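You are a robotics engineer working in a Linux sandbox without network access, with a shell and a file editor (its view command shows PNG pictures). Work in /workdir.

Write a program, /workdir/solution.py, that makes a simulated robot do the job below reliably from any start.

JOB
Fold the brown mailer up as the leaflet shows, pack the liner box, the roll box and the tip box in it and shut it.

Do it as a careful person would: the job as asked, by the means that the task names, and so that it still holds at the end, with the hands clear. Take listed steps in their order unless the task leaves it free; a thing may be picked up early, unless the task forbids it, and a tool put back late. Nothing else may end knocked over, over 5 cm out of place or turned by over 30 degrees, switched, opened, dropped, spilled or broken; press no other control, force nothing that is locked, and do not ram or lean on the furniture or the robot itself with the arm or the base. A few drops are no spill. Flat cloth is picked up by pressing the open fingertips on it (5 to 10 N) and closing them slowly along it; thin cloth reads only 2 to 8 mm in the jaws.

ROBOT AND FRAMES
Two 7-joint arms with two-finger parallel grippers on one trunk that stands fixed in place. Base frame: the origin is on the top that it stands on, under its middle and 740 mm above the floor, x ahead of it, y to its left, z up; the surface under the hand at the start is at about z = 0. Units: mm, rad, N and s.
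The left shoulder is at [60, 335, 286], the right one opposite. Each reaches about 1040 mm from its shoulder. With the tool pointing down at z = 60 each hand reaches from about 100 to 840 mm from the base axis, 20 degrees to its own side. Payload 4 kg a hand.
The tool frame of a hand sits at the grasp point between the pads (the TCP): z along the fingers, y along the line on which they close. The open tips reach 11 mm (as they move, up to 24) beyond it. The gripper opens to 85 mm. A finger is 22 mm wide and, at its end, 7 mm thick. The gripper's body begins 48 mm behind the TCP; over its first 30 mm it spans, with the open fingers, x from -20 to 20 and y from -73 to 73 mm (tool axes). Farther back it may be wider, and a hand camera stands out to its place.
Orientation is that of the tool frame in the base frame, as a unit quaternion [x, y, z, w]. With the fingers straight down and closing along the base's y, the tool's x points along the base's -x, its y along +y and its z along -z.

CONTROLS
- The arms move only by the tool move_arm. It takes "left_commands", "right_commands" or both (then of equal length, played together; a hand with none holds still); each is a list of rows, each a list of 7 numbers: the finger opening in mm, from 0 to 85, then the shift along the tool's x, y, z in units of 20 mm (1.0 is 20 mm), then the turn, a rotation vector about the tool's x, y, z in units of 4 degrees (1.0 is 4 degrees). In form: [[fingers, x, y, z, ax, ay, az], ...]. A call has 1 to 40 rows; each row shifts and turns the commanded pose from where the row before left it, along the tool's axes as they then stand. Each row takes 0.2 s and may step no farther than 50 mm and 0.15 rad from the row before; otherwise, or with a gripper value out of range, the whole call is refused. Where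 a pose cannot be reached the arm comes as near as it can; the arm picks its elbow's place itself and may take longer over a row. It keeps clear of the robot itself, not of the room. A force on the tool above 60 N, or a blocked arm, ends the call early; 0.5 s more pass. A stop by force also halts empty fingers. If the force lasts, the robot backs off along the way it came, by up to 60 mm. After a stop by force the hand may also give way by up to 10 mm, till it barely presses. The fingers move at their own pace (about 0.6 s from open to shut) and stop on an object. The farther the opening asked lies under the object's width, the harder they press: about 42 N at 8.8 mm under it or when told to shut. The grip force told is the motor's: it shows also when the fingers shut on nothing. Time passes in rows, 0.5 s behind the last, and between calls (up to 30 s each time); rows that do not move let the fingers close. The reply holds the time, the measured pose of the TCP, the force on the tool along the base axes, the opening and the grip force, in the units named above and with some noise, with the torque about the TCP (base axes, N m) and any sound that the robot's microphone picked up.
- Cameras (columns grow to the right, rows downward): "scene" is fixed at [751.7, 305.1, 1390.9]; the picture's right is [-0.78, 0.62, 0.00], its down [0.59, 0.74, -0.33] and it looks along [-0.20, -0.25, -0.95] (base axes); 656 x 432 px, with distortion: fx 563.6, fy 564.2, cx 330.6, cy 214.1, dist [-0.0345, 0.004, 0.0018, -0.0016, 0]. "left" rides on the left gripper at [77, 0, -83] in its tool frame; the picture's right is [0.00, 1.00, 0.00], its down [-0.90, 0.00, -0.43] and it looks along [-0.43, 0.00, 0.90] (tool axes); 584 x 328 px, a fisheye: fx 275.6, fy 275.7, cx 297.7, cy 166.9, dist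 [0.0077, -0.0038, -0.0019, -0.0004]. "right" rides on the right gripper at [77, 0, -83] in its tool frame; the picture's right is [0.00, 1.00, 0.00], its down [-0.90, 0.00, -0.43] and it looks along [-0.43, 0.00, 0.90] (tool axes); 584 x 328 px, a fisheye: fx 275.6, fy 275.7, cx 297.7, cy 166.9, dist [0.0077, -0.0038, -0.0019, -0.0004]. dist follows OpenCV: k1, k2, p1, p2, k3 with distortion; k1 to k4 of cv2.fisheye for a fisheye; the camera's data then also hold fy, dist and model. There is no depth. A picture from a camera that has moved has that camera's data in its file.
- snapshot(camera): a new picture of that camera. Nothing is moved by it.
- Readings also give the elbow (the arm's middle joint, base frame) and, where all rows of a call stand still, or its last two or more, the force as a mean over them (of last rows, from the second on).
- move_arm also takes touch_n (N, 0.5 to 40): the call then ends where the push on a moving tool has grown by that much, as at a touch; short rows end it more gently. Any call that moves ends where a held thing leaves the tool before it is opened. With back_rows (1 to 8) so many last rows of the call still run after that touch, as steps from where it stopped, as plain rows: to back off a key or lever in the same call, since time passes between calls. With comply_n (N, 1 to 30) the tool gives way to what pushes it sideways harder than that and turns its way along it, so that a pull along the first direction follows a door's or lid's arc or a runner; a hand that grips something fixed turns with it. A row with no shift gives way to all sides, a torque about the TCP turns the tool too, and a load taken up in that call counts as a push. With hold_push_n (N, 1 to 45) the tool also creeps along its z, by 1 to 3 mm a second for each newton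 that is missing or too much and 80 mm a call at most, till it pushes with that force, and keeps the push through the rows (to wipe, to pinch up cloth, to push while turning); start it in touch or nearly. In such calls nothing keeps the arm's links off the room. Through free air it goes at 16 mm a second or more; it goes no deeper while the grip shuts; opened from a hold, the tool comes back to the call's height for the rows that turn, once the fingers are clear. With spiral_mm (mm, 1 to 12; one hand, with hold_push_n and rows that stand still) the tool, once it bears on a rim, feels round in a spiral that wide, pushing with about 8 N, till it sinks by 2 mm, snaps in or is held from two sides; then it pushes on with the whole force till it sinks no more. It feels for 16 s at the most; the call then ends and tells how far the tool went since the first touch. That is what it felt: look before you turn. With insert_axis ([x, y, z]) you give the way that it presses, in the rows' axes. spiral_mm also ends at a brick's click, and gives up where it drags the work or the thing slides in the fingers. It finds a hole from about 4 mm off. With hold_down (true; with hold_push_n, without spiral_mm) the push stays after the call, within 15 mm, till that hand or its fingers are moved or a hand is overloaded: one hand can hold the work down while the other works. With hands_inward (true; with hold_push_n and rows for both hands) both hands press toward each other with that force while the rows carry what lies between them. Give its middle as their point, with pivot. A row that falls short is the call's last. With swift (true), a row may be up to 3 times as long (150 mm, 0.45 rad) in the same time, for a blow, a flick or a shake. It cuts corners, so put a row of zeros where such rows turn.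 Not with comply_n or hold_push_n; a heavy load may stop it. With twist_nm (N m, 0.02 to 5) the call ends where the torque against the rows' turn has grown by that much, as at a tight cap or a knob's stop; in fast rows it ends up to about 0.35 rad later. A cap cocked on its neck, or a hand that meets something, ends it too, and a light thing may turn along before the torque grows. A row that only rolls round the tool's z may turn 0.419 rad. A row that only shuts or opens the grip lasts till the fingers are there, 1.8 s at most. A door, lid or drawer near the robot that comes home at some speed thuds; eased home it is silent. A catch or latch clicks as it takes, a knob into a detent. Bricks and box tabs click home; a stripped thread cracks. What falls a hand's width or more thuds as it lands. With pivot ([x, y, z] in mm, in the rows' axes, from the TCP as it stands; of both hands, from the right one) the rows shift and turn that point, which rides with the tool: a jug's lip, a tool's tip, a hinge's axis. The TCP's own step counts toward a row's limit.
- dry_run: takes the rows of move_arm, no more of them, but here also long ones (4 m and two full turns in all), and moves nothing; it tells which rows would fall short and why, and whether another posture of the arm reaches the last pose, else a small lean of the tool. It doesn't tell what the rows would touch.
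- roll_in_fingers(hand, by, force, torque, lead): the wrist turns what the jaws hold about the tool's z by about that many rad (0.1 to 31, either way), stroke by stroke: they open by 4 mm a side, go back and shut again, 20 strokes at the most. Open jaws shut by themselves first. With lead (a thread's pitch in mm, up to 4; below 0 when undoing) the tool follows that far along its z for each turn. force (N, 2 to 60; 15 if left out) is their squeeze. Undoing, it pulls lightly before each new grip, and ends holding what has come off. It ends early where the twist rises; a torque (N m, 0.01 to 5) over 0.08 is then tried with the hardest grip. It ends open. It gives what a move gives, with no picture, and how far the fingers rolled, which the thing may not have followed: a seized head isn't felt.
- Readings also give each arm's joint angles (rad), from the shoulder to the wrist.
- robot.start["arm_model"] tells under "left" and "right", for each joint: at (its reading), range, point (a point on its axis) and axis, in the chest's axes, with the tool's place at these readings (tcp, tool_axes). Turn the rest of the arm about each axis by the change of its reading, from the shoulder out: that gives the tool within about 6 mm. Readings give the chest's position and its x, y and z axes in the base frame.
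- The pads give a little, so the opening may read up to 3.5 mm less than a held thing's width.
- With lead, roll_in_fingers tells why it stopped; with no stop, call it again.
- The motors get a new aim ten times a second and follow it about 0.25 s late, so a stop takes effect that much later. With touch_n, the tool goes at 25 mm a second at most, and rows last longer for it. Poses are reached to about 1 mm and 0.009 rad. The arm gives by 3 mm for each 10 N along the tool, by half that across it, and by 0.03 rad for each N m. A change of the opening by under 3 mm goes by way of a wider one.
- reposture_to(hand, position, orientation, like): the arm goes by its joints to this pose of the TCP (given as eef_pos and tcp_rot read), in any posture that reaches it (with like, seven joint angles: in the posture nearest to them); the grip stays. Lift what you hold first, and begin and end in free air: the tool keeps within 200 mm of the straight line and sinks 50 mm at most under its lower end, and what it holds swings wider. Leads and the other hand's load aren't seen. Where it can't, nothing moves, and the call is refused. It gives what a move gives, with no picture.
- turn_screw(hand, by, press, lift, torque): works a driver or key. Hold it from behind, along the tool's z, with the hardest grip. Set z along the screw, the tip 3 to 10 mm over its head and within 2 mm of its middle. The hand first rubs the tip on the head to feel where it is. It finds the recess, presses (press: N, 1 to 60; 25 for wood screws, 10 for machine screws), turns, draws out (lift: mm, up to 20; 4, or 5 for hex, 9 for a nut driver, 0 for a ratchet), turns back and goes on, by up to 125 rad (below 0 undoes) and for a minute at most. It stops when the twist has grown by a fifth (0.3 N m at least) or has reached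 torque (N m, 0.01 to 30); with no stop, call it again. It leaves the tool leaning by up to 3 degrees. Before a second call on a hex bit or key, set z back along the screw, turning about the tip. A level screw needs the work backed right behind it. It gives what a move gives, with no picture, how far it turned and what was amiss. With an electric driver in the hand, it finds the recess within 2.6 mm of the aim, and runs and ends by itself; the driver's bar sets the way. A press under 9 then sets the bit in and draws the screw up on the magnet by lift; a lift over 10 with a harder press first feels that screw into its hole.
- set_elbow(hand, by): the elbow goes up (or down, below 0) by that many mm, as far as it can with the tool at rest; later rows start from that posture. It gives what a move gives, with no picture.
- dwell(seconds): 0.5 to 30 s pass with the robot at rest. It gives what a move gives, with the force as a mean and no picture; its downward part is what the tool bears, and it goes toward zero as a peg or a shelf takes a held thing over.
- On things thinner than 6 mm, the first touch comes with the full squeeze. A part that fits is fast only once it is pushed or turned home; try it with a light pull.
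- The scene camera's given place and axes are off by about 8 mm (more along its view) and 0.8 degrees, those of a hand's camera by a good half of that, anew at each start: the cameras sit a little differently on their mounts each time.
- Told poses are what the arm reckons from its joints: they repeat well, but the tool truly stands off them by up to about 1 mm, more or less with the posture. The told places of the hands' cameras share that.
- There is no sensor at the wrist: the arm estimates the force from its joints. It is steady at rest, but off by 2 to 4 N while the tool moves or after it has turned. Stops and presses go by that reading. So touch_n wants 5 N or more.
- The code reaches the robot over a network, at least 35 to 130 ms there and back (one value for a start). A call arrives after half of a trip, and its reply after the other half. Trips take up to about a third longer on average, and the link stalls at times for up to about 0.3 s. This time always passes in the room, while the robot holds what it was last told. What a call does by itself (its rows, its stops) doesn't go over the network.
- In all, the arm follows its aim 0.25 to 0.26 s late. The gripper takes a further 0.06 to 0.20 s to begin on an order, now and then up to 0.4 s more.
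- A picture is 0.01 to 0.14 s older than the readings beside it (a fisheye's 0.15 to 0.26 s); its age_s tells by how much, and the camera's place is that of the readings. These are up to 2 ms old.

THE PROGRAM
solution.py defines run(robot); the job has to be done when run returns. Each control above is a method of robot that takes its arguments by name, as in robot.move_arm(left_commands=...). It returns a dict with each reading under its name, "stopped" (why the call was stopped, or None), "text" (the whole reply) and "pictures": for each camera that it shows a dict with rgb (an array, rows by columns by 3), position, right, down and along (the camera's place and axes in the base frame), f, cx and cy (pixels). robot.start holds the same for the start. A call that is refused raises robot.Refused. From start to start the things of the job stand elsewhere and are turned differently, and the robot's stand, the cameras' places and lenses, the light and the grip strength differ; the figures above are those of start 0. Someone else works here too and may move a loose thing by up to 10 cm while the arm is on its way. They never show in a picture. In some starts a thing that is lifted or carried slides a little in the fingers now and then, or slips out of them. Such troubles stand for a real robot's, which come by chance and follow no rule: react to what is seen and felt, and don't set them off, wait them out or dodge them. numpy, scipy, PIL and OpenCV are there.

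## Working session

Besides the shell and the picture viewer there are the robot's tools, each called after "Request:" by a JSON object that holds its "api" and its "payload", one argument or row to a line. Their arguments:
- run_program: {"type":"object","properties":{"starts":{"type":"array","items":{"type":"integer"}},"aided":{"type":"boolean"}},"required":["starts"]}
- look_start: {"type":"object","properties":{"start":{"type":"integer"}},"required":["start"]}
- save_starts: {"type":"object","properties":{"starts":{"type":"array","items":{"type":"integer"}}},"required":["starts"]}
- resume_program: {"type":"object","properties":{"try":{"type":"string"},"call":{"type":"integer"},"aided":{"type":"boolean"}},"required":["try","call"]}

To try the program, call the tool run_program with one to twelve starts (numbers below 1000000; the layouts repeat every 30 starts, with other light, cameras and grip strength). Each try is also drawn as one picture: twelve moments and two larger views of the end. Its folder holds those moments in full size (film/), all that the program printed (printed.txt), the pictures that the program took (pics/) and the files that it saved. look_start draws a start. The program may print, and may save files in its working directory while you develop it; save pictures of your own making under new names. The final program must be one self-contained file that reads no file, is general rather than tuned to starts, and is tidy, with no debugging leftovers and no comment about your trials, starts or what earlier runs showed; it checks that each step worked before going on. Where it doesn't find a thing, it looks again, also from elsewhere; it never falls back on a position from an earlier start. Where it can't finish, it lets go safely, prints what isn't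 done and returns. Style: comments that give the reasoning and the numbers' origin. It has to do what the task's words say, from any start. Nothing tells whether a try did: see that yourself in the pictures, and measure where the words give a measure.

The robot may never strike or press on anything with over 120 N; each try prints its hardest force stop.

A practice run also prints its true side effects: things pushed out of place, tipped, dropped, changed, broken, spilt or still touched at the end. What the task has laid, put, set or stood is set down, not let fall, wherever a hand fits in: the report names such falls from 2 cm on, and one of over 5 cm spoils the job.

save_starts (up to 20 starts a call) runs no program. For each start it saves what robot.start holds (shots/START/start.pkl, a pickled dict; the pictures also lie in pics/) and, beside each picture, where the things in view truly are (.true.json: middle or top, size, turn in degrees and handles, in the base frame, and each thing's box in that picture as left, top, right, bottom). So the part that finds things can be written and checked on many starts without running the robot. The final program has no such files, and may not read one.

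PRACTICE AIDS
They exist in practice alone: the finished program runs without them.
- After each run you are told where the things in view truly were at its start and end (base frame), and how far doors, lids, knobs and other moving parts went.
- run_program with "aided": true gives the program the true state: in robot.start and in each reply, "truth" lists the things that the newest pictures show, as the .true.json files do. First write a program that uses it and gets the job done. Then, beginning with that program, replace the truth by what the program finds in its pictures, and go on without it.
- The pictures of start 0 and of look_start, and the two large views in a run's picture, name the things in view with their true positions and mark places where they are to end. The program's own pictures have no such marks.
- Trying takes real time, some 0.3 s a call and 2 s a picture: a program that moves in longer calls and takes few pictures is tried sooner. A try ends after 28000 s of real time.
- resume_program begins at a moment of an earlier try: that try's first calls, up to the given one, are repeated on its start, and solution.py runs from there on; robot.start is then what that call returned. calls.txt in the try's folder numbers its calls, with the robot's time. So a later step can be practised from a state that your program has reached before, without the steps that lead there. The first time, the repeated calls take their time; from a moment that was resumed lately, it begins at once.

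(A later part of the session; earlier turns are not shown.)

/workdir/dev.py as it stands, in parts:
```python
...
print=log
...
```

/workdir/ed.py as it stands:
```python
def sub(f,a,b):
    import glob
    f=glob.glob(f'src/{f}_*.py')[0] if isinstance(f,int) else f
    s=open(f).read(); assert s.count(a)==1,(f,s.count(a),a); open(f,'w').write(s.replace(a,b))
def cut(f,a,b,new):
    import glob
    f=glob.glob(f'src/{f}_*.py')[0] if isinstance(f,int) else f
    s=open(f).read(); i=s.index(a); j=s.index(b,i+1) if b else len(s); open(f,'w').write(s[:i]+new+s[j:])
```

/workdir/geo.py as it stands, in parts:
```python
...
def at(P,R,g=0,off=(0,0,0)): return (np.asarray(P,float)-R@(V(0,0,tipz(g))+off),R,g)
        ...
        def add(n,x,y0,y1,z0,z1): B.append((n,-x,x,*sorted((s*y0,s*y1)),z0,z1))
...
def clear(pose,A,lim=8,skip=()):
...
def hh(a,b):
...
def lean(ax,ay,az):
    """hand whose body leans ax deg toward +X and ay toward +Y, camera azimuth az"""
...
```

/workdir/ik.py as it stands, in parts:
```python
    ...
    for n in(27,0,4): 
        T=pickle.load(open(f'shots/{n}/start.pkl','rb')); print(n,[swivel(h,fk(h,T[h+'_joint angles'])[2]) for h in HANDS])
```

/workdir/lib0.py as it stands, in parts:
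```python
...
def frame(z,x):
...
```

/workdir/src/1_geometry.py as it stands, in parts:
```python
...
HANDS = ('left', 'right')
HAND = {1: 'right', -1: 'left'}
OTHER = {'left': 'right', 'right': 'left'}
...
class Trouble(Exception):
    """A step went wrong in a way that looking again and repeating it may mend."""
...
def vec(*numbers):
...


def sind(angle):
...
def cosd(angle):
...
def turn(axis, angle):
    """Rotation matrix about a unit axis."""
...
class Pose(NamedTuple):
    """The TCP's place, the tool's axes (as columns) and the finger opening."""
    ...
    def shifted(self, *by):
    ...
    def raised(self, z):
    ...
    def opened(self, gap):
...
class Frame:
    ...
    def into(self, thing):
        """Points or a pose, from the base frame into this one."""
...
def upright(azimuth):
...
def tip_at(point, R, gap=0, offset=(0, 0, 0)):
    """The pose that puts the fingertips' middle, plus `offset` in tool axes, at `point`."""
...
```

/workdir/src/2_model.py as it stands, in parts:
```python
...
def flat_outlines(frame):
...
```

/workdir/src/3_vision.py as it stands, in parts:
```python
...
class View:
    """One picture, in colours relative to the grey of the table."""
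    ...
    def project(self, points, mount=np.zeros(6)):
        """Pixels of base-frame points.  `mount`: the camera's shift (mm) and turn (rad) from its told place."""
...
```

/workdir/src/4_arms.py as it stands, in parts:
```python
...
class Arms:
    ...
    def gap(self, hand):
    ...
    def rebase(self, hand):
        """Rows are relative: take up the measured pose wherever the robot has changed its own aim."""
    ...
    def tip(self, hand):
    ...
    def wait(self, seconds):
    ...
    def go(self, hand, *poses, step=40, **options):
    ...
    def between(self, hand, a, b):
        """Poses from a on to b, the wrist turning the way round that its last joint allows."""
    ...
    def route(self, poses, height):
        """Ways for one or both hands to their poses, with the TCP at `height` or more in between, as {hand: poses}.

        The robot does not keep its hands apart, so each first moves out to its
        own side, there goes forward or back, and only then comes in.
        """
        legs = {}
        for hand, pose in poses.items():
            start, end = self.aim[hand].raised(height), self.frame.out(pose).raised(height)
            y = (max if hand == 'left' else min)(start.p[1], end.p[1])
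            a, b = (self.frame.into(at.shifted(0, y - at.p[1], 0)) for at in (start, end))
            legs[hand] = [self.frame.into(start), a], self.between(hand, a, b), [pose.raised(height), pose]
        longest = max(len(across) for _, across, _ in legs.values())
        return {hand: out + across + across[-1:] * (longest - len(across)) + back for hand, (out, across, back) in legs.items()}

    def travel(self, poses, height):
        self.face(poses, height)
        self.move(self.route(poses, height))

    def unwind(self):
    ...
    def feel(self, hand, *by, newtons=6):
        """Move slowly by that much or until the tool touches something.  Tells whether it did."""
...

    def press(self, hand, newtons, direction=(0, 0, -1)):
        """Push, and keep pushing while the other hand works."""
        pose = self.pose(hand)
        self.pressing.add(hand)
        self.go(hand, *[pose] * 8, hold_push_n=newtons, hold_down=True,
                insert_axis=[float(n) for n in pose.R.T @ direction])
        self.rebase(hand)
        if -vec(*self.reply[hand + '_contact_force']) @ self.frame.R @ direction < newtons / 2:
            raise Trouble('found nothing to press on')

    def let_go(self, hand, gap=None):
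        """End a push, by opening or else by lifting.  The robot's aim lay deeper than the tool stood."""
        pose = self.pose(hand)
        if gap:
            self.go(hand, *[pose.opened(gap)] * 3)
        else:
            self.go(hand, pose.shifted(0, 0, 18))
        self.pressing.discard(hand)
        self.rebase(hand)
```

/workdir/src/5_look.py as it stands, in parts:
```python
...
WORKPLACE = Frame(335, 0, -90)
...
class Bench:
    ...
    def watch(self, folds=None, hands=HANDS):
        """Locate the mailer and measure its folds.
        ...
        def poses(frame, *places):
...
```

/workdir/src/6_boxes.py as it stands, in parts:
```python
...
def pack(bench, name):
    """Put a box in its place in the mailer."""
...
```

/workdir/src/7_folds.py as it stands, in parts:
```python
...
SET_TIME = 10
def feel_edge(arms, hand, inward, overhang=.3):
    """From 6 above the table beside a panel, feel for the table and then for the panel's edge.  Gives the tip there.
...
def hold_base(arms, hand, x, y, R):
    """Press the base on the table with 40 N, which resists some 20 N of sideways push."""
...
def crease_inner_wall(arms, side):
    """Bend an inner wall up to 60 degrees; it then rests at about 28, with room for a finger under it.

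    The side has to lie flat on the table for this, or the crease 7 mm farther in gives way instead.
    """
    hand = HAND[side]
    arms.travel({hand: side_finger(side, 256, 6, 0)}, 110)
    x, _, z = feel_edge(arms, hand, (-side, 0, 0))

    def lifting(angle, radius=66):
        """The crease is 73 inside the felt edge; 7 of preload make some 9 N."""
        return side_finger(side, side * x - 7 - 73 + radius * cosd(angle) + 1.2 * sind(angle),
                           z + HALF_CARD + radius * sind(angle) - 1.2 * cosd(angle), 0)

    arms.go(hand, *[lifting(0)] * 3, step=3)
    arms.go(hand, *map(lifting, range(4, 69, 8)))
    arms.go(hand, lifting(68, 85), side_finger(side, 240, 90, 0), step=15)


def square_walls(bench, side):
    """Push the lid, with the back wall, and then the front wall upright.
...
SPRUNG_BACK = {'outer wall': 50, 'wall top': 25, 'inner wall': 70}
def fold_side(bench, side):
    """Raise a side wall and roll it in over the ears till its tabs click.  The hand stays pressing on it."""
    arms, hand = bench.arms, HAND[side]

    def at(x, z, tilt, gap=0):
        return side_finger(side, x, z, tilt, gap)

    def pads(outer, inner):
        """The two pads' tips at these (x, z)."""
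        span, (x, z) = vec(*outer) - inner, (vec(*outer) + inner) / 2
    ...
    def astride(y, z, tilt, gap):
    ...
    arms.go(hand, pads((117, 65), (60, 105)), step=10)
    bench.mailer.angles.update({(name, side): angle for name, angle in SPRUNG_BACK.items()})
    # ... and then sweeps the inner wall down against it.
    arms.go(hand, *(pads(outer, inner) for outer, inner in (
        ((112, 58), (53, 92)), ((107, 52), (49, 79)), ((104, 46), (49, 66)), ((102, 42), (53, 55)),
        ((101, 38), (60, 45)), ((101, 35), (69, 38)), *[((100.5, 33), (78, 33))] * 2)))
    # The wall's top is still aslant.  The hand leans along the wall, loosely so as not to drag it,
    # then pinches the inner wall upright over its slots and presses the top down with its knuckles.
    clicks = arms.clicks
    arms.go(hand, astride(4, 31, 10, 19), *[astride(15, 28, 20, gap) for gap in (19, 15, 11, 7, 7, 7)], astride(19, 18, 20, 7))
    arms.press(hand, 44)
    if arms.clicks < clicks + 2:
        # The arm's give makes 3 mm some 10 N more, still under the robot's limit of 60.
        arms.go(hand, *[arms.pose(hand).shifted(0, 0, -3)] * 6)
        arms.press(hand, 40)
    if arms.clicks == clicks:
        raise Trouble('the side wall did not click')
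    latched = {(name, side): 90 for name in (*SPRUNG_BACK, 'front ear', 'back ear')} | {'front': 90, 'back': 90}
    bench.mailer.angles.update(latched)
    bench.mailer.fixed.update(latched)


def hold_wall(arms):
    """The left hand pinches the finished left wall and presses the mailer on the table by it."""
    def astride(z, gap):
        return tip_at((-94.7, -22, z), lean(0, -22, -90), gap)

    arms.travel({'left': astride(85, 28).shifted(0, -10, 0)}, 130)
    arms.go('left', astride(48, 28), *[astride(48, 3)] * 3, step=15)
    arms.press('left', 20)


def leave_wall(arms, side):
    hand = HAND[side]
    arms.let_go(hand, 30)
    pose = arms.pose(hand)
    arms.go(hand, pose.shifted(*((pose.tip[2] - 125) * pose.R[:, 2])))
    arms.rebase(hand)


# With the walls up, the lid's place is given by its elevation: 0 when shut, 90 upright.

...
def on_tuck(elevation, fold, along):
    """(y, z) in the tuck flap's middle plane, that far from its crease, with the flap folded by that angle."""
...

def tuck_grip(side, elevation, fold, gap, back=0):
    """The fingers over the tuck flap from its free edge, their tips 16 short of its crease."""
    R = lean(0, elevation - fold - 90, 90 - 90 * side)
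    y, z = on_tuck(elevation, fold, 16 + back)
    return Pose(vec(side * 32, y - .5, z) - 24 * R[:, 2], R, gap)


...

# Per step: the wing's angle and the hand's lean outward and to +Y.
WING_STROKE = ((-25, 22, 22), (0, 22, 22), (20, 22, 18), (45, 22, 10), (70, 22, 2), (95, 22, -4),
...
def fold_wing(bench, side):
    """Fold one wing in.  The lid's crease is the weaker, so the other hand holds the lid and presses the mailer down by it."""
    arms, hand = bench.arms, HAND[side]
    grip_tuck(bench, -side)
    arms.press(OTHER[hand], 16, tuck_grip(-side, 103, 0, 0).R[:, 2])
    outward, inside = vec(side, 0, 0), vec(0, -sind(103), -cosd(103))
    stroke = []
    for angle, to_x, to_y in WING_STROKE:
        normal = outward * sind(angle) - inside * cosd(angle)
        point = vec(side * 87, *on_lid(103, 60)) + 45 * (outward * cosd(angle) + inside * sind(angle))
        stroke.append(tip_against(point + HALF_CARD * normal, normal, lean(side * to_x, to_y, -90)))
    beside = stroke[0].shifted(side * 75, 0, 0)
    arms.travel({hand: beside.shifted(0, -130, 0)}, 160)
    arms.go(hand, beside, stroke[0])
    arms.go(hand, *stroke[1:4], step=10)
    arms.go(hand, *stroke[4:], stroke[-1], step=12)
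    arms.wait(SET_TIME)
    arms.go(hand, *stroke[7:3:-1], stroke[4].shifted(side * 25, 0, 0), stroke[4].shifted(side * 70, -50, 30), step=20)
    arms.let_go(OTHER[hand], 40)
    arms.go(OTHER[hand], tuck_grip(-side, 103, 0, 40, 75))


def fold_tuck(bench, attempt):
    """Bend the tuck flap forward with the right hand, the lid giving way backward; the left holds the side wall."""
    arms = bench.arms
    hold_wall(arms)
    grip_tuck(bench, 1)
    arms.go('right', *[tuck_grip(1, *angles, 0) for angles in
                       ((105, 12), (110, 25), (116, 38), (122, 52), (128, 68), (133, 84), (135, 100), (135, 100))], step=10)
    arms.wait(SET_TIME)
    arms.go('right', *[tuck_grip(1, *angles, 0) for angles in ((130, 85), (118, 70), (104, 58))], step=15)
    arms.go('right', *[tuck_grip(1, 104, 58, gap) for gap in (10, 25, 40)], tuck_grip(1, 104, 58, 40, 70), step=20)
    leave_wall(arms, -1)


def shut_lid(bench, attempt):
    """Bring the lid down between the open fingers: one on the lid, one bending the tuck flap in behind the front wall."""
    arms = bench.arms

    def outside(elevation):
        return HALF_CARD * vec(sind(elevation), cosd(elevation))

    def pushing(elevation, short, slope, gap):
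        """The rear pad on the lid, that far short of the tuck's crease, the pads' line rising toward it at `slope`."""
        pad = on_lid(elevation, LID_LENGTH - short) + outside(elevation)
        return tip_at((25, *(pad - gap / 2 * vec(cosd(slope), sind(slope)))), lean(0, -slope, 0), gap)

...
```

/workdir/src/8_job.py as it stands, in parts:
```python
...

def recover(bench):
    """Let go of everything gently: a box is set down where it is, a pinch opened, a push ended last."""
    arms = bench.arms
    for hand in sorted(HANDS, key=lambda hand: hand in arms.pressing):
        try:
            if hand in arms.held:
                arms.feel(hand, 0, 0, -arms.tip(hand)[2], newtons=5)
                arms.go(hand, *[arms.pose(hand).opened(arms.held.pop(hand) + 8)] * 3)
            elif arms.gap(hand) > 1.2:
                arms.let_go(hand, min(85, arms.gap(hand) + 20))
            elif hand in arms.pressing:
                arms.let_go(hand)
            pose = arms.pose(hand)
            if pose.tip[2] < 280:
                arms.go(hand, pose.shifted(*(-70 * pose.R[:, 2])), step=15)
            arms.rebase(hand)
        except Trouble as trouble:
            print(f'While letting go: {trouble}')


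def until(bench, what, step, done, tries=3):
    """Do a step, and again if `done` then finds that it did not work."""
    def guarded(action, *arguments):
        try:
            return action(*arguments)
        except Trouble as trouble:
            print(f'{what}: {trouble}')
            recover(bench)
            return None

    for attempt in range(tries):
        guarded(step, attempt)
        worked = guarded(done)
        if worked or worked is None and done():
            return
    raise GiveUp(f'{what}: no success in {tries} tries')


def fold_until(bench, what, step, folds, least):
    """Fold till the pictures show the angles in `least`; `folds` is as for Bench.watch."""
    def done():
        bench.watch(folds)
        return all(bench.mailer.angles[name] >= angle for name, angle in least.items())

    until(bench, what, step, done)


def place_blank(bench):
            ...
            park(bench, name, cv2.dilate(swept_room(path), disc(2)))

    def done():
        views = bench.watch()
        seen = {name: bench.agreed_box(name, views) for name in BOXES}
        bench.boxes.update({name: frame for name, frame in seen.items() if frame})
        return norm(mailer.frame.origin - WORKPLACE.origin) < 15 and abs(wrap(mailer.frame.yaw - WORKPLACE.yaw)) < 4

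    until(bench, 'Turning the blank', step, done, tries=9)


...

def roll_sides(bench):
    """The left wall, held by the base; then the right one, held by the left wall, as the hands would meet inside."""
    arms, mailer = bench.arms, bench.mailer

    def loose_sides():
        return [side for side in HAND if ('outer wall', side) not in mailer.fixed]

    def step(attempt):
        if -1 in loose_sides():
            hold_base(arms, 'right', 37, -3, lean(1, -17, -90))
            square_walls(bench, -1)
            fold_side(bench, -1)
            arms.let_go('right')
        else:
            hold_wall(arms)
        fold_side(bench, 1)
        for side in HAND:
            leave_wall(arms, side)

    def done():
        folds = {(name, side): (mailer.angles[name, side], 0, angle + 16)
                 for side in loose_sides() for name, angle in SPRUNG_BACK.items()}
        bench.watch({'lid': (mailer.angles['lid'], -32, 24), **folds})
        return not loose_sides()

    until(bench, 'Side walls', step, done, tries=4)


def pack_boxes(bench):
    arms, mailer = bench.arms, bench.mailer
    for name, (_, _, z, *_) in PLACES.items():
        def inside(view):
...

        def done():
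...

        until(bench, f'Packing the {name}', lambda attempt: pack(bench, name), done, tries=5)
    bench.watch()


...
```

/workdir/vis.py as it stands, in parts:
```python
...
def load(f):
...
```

View /workdir/shots/6/pics/000_scene.png

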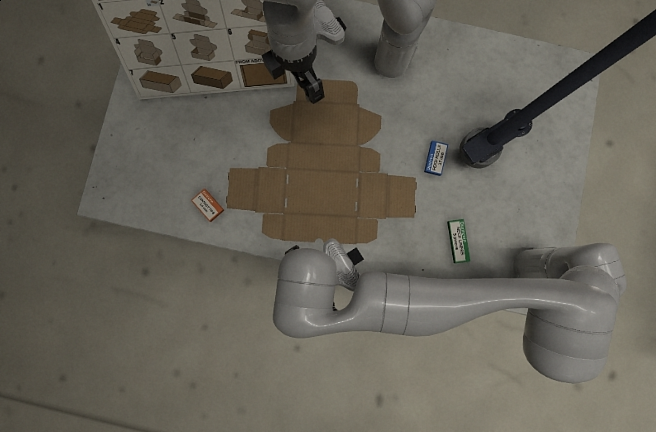

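```bash
cd /workdir && cat > t6.py <<'E'
exec(open('tv.py').read())
o=[]
for n in range(30):
    S=pickle.load(open(f'shots/{n}/start.pkl','rb')); v=View('scene',S['pictures']['scene'])
    im=np.ascontiguousarray(np.clip(np.asarray(v.picture['rgb'],float)[:,:,::-1]*1.4,0,255).astype(np.uint8))
    for ol in flat_outlines(WORKPLACE): cv2.polylines(im,[np.round(v.project(ol)).astype(np.int32)],True,(0,0,255),1)
    im=cv2.resize(im,(328,216),interpolation=cv2.INTER_AREA); cv2.putText(im,str(n),(2,16),0,.6,(0,255,255),2); o.append(im)
cv2.imwrite('v/a.png',np.vstack([np.hstack(o[i:i+5]) for i in range(0,30,5)]))
E
python t6.py
```

```text
(no output)
```

View /workdir/v/a.png

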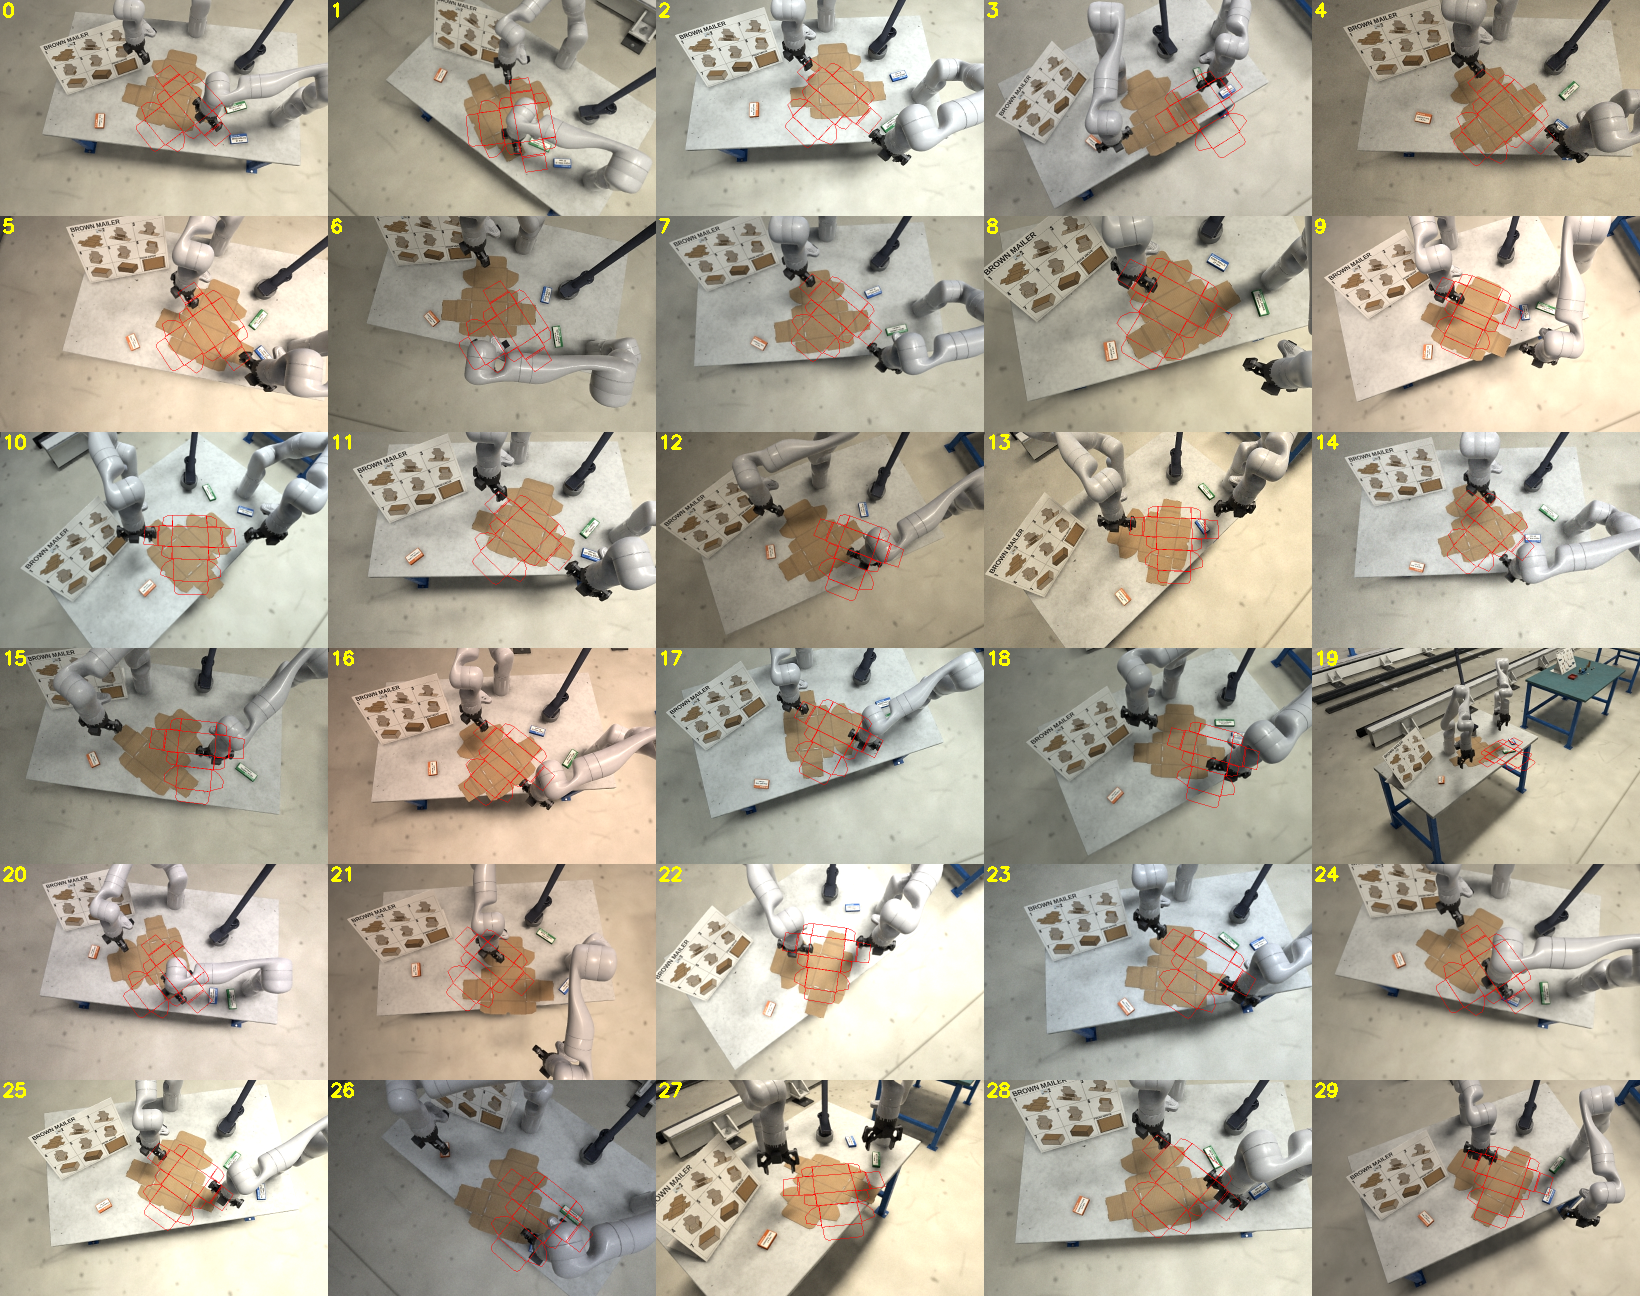

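```bash
cd /workdir && cat > e1.py <<'E'
from ed import *
# --- arms
sub(4,'''        The robot does not keep its hands apart, so each first moves out to its
        own side, there goes forward or back, and only then comes in.
        """
        legs = {}
        for hand, pose in poses.items():
            start, end = self.aim[hand].raised(height), self.frame.out(pose).raised(height)
            y = (max if hand == 'left' else min)(start.p[1], end.p[1])
            a, b = (self.frame.into(at.shifted(0, y - at.p[1], 0)) for at in (start, end))
            legs[hand] = [self.frame.into(start), a], self.between(hand, a, b), [pose.raised(height), pose]
''','''        The robot does not keep its hands apart, so each first moves out to its
        own side, there goes forward or back, and only then comes in.
        """
        def to_side(at, y):
            """Sideways to y; a hand that would pass the robot's mast on the way first moves 210 ahead of it."""
            passes = abs(y - at.p[1]) > 40 and min(at.p[1], y) < 120 and max(at.p[1], y) > -120
            ahead = at.shifted(max(0, 210 - at.p[0]) * passes, 0, 0)
            return [self.frame.into(stop) for stop in (at, ahead, ahead.shifted(0, y - at.p[1], 0))]

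        legs = {}
        for hand, pose in poses.items():
            start, end = self.aim[hand].raised(height), self.frame.out(pose).raised(height)
            y = (max if hand == 'left' else min)(start.p[1], end.p[1])
            out, back = to_side(start, y), to_side(end, y)[::-1]
            legs[hand] = out, self.between(hand, out[-1], back[0]), [*back[1:], pose]
''')
cut(4,'    def press(self','    def let_go','''    def push(self, hand, newtons, direction=(0, 0, -1)):
        """Advance till the tool pushes with that force, and keep it up."""
        pose = self.pose(hand)
        self.go(hand, *[pose] * 8, hold_push_n=newtons, hold_down=True,
                insert_axis=[float(n) for n in pose.R.T @ direction])
        self.rebase(hand)

    def press(self, hand, newtons, direction=(0, 0, -1)):
        """Hold the mailer down for the other hand."""
        self.pressing.add(hand)
        self.push(hand, newtons, direction)
        if -vec(*self.reply[hand + '_contact_force']) @ self.frame.R @ direction < newtons / 2:
            raise Trouble('found nothing to press on')

''')
sub(4,'''        self.pressing.discard(hand)
        self.rebase(hand)
''','''        self.pressing.discard(hand)
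        self.rebase(hand)

    def withdraw(self, hand, height, least=0):
        """Back the hand out along its fingers till their tips are at `height`, by `least` mm at the least."""
        pose = self.pose(hand)
        distance = np.clip((pose.tip[2] - height) / min(pose.R[2, 2], -.5), least, 150)
        self.go(hand, pose.shifted(*(-distance * pose.R[:, 2])), step=20)
        self.rebase(hand)
''')
# --- folds
sub(7,'''    x, _, z = feel_edge(arms, hand, (-side, 0, 0))

    def lifting(angle, radius=66):
        """The crease is 73 inside the felt edge; 7 of preload make some 9 N."""''','''    x, _, z = feel_edge(arms, hand, (-side, 0, 0), .8)

    def lifting(angle, radius=65):
        """The crease is 73 inside the felt edge; 8 of preload make some 14 N."""''')
sub(7,'''till its tabs click.  The hand stays pressing on it."""''','''till its tabs click."""''')
cut(7,'    clicks = arms.clicks\n','def hold_wall','''    clicks = arms.clicks
    try:
        arms.go(hand, astride(4, 31, 10, 19), *[astride(15, 28, 20, gap) for gap in (19, 15, 11, 7, 7, 7)],
                astride(19, 18, 20, 7))
        arms.push(hand, 44)
        if arms.clicks < clicks + 2:
            arms.push(hand, 44)
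        if arms.clicks < clicks + 2:
            # The arm's give makes 3 mm some 10 N more, still under the robot's limit of 60.
            arms.go(hand, *[arms.pose(hand).shifted(0, 0, -3)] * 6)
    finally:
        if arms.clicks > clicks:
            latched = {(name, side): 90 for name in (*SPRUNG_BACK, 'front ear', 'back ear')} | {'front': 90, 'back': 90}
            bench.mailer.angles.update(latched)
            bench.mailer.fixed.update(latched)
    if arms.clicks == clicks:
        raise Trouble('the side wall did not click')
    leave_wall(arms, side)


''')
cut(7,'def leave_wall','# With the walls up','''def leave_wall(arms, side):
    arms.let_go(HAND[side], 30)
    arms.withdraw(HAND[side], 125)


''')
cut(7,'def tuck_grip','# Per step: the wing','''def tuck_grip(side, R, elevation, fold, gap, back=0):
    """The fingers over the tuck flap from its free edge, their tips 16 short of its crease.

    `R` gives the tool's axes as they would be on an upright flap.
    """
    y, z = on_tuck(elevation, fold, 16 + back)
    R = turn((1, 0, 0), 90 - elevation + fold) @ R
    return Pose(vec(side * 32, y - .5, z) - 24 * R[:, 2], R, gap)


def grip_tuck(arms, side, R):
    """Pinch the tuck flap with the lid leaning back at 103 degrees, which leaves room for the other hand."""
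    hand = HAND[side]
    arms.travel({hand: tuck_grip(side, R, 103, 0, 85, 70)}, 300)
    arms.go(hand, *[tuck_grip(side, R, 103, 0, gap) for gap in (85, 60, 40, 20, 8, 0, 0)])
    if arms.gap(hand) < 1.2:
        raise Trouble('missed the tuck flap')


''')
sub(7,'''    grip_tuck(bench, -side)
    arms.press(OTHER[hand], 16, tuck_grip(-side, 103, 0, 0).R[:, 2])
''','''    camera_outward = upright(90 + 90 * side)
    grip_tuck(arms, -side, camera_outward)
    arms.press(OTHER[hand], 16, (0, cosd(103), -sind(103)))
''')
sub(7,"tuck_grip(-side, 103, 0, 40, 75)","tuck_grip(-side, camera_outward, 103, 0, 40, 75)")
cut(7,'def fold_tuck','def shut_lid','''def fold_tuck(bench, attempt):
    """Bend the tuck flap forward with the right hand, the lid giving way backward; the left holds the side wall."""
    arms = bench.arms
    # With its camera outward the wrist would run out of turn; with it inward the hand leans away from the other one.
    R = lean(12, 0, 180)

    def grip(elevation, fold, gap=0, back=0):
        return tuck_grip(1, R, elevation, fold, gap, back)

    hold_wall(arms)
    grip_tuck(arms, 1, R)
    arms.go('right', grip(105, 12), grip(110, 25), grip(116, 38), grip(122, 52), grip(128, 68), grip(133, 84),
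            grip(135, 100), grip(135, 100), step=10)
    arms.wait(SET_TIME)
    arms.go('right', grip(130, 85), grip(118, 70), grip(104, 58), step=15)
    arms.go('right', *[grip(104, 58, gap) for gap in (10, 25, 40)], grip(104, 58, 40, 70), step=20)
    leave_wall(arms, -1)


''')
sub(7,"tip_at((25, *(pad - gap / 2 * vec(cosd(slope), sind(slope)))), lean(0, -slope, 0), gap)","tip_at((38, *(pad - gap / 2 * vec(cosd(slope), sind(slope)))), lean(0, -slope, 180), gap)")
# --- job
cut(8,'def recover','def until','''def recover(bench):
    """Let go of everything gently: a box is set down where it is, a pinch opened, the hold on the mailer ended last."""
    arms = bench.arms
    for hand in sorted(HANDS, key=lambda hand: hand in arms.pressing):
        try:
            if hand in arms.held:
                arms.feel(hand, 0, 0, -arms.tip(hand)[2], newtons=5)
                arms.go(hand, *[arms.pose(hand).opened(arms.held.pop(hand) + 8)] * 3)
            elif arms.gap(hand) > 1.2:
                # Card that springs back would wedge between fingers that are only half open.
                arms.let_go(hand, 30 if hand in arms.pressing else 85)
            elif hand in arms.pressing:
                arms.let_go(hand)
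            if arms.tip(hand)[2] < 280:
                arms.withdraw(hand, 130, least=70)
        except Trouble as trouble:
            print(f'While letting go: {trouble}')


''')
sub(8,"def until(bench, what, step, done, tries=3):","def until(bench, what, step, done, tries=4):")
sub(8,"done, tries=9)","done, tries=14)")
sub(8,"pack(bench, name), done, tries=5)","pack(bench, name), done, tries=7)")
cut(8,'def roll_sides','def pack_boxes','''def roll_sides(bench):
    """The left wall, held by the base; then the right one, held by the left wall, as the hands would meet inside."""
    arms, mailer = bench.arms, bench.mailer

    def left_wall(attempt):
        hold_base(arms, 'right', 37, -3, lean(1, -17, -90))
        square_walls(bench, -1)
        fold_side(bench, -1)
        arms.let_go('right')

    def right_wall(attempt):
        hold_wall(arms)
        fold_side(bench, 1)
        leave_wall(arms, -1)

    for side, step in ((-1, left_wall), (1, right_wall)):
        def done():
            loose = [name for name in SPRUNG_BACK if (name, side) not in mailer.fixed]
            folds = {(name, side): (mailer.angles[name, side], 0, SPRUNG_BACK[name] + 16) for name in loose}
            bench.watch({'lid': (mailer.angles['lid'], -32, 24), **folds})
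            return not loose

        until(bench, f'The {HAND[side]} side wall', step, done)


''')
E
python e1.py
python - <<'E'
exec(open('/workdir/tv.py').read())
import geo as G
L=tip_at((-94.7,-22,45),lean(0,-22,-90),10); R=lean(12,0,180)
print([G.hh(L,tuck_grip(1,R,*a)) for a in((103,0,0),(122,52,0),(135,100,0),(118,70,0),(104,58,0),(104,58,40,70))])
print(tuck_grip(1,upright(0),103,0,0).R-lean(0,13,0), tuck_grip(1,upright(0),103,0,0).R[:,2],(0,cosd(103),-sind(103)))
A={'FW':90,'BW':88,'OW':90,'WT':90,'IW':90,'FE':90,'BE':90,'LW':94}
for a in((103,0,85,70),(103,0,85),(103,0,0),(122,52,0),(135,100,0),(104,58,40)):
    print(a,G.clear(tuck_grip(1,R,*a),{**A,'lid':92-a[0],'TF':a[1]}))
E
echo "def run(robot): dev(robot)" > stub.py; ./mk stub.py
```

```text
['HH block 137', 'HH wrist 111', 'HH wrist 39', 'HH wrist 49', 'HH wrist 36', 'HH wrist 26']
[[0. 0. 0.]
 [0. 0. 0.]
 [0. 0. 0.]] [ 0.  -0.2 -1. ] (0, np.float64(-0.22495105434386503), np.float64(-0.9743700647852352))
(103, 0, 85, 70) 
(103, 0, 85) 
(103, 0, 0) TF:pad -4, TF:link -4
(122, 52, 0) TF:pad -4, TF:link -4
(135, 100, 0) TF:pad -3, TF:link -3
(104, 58, 40) 
```

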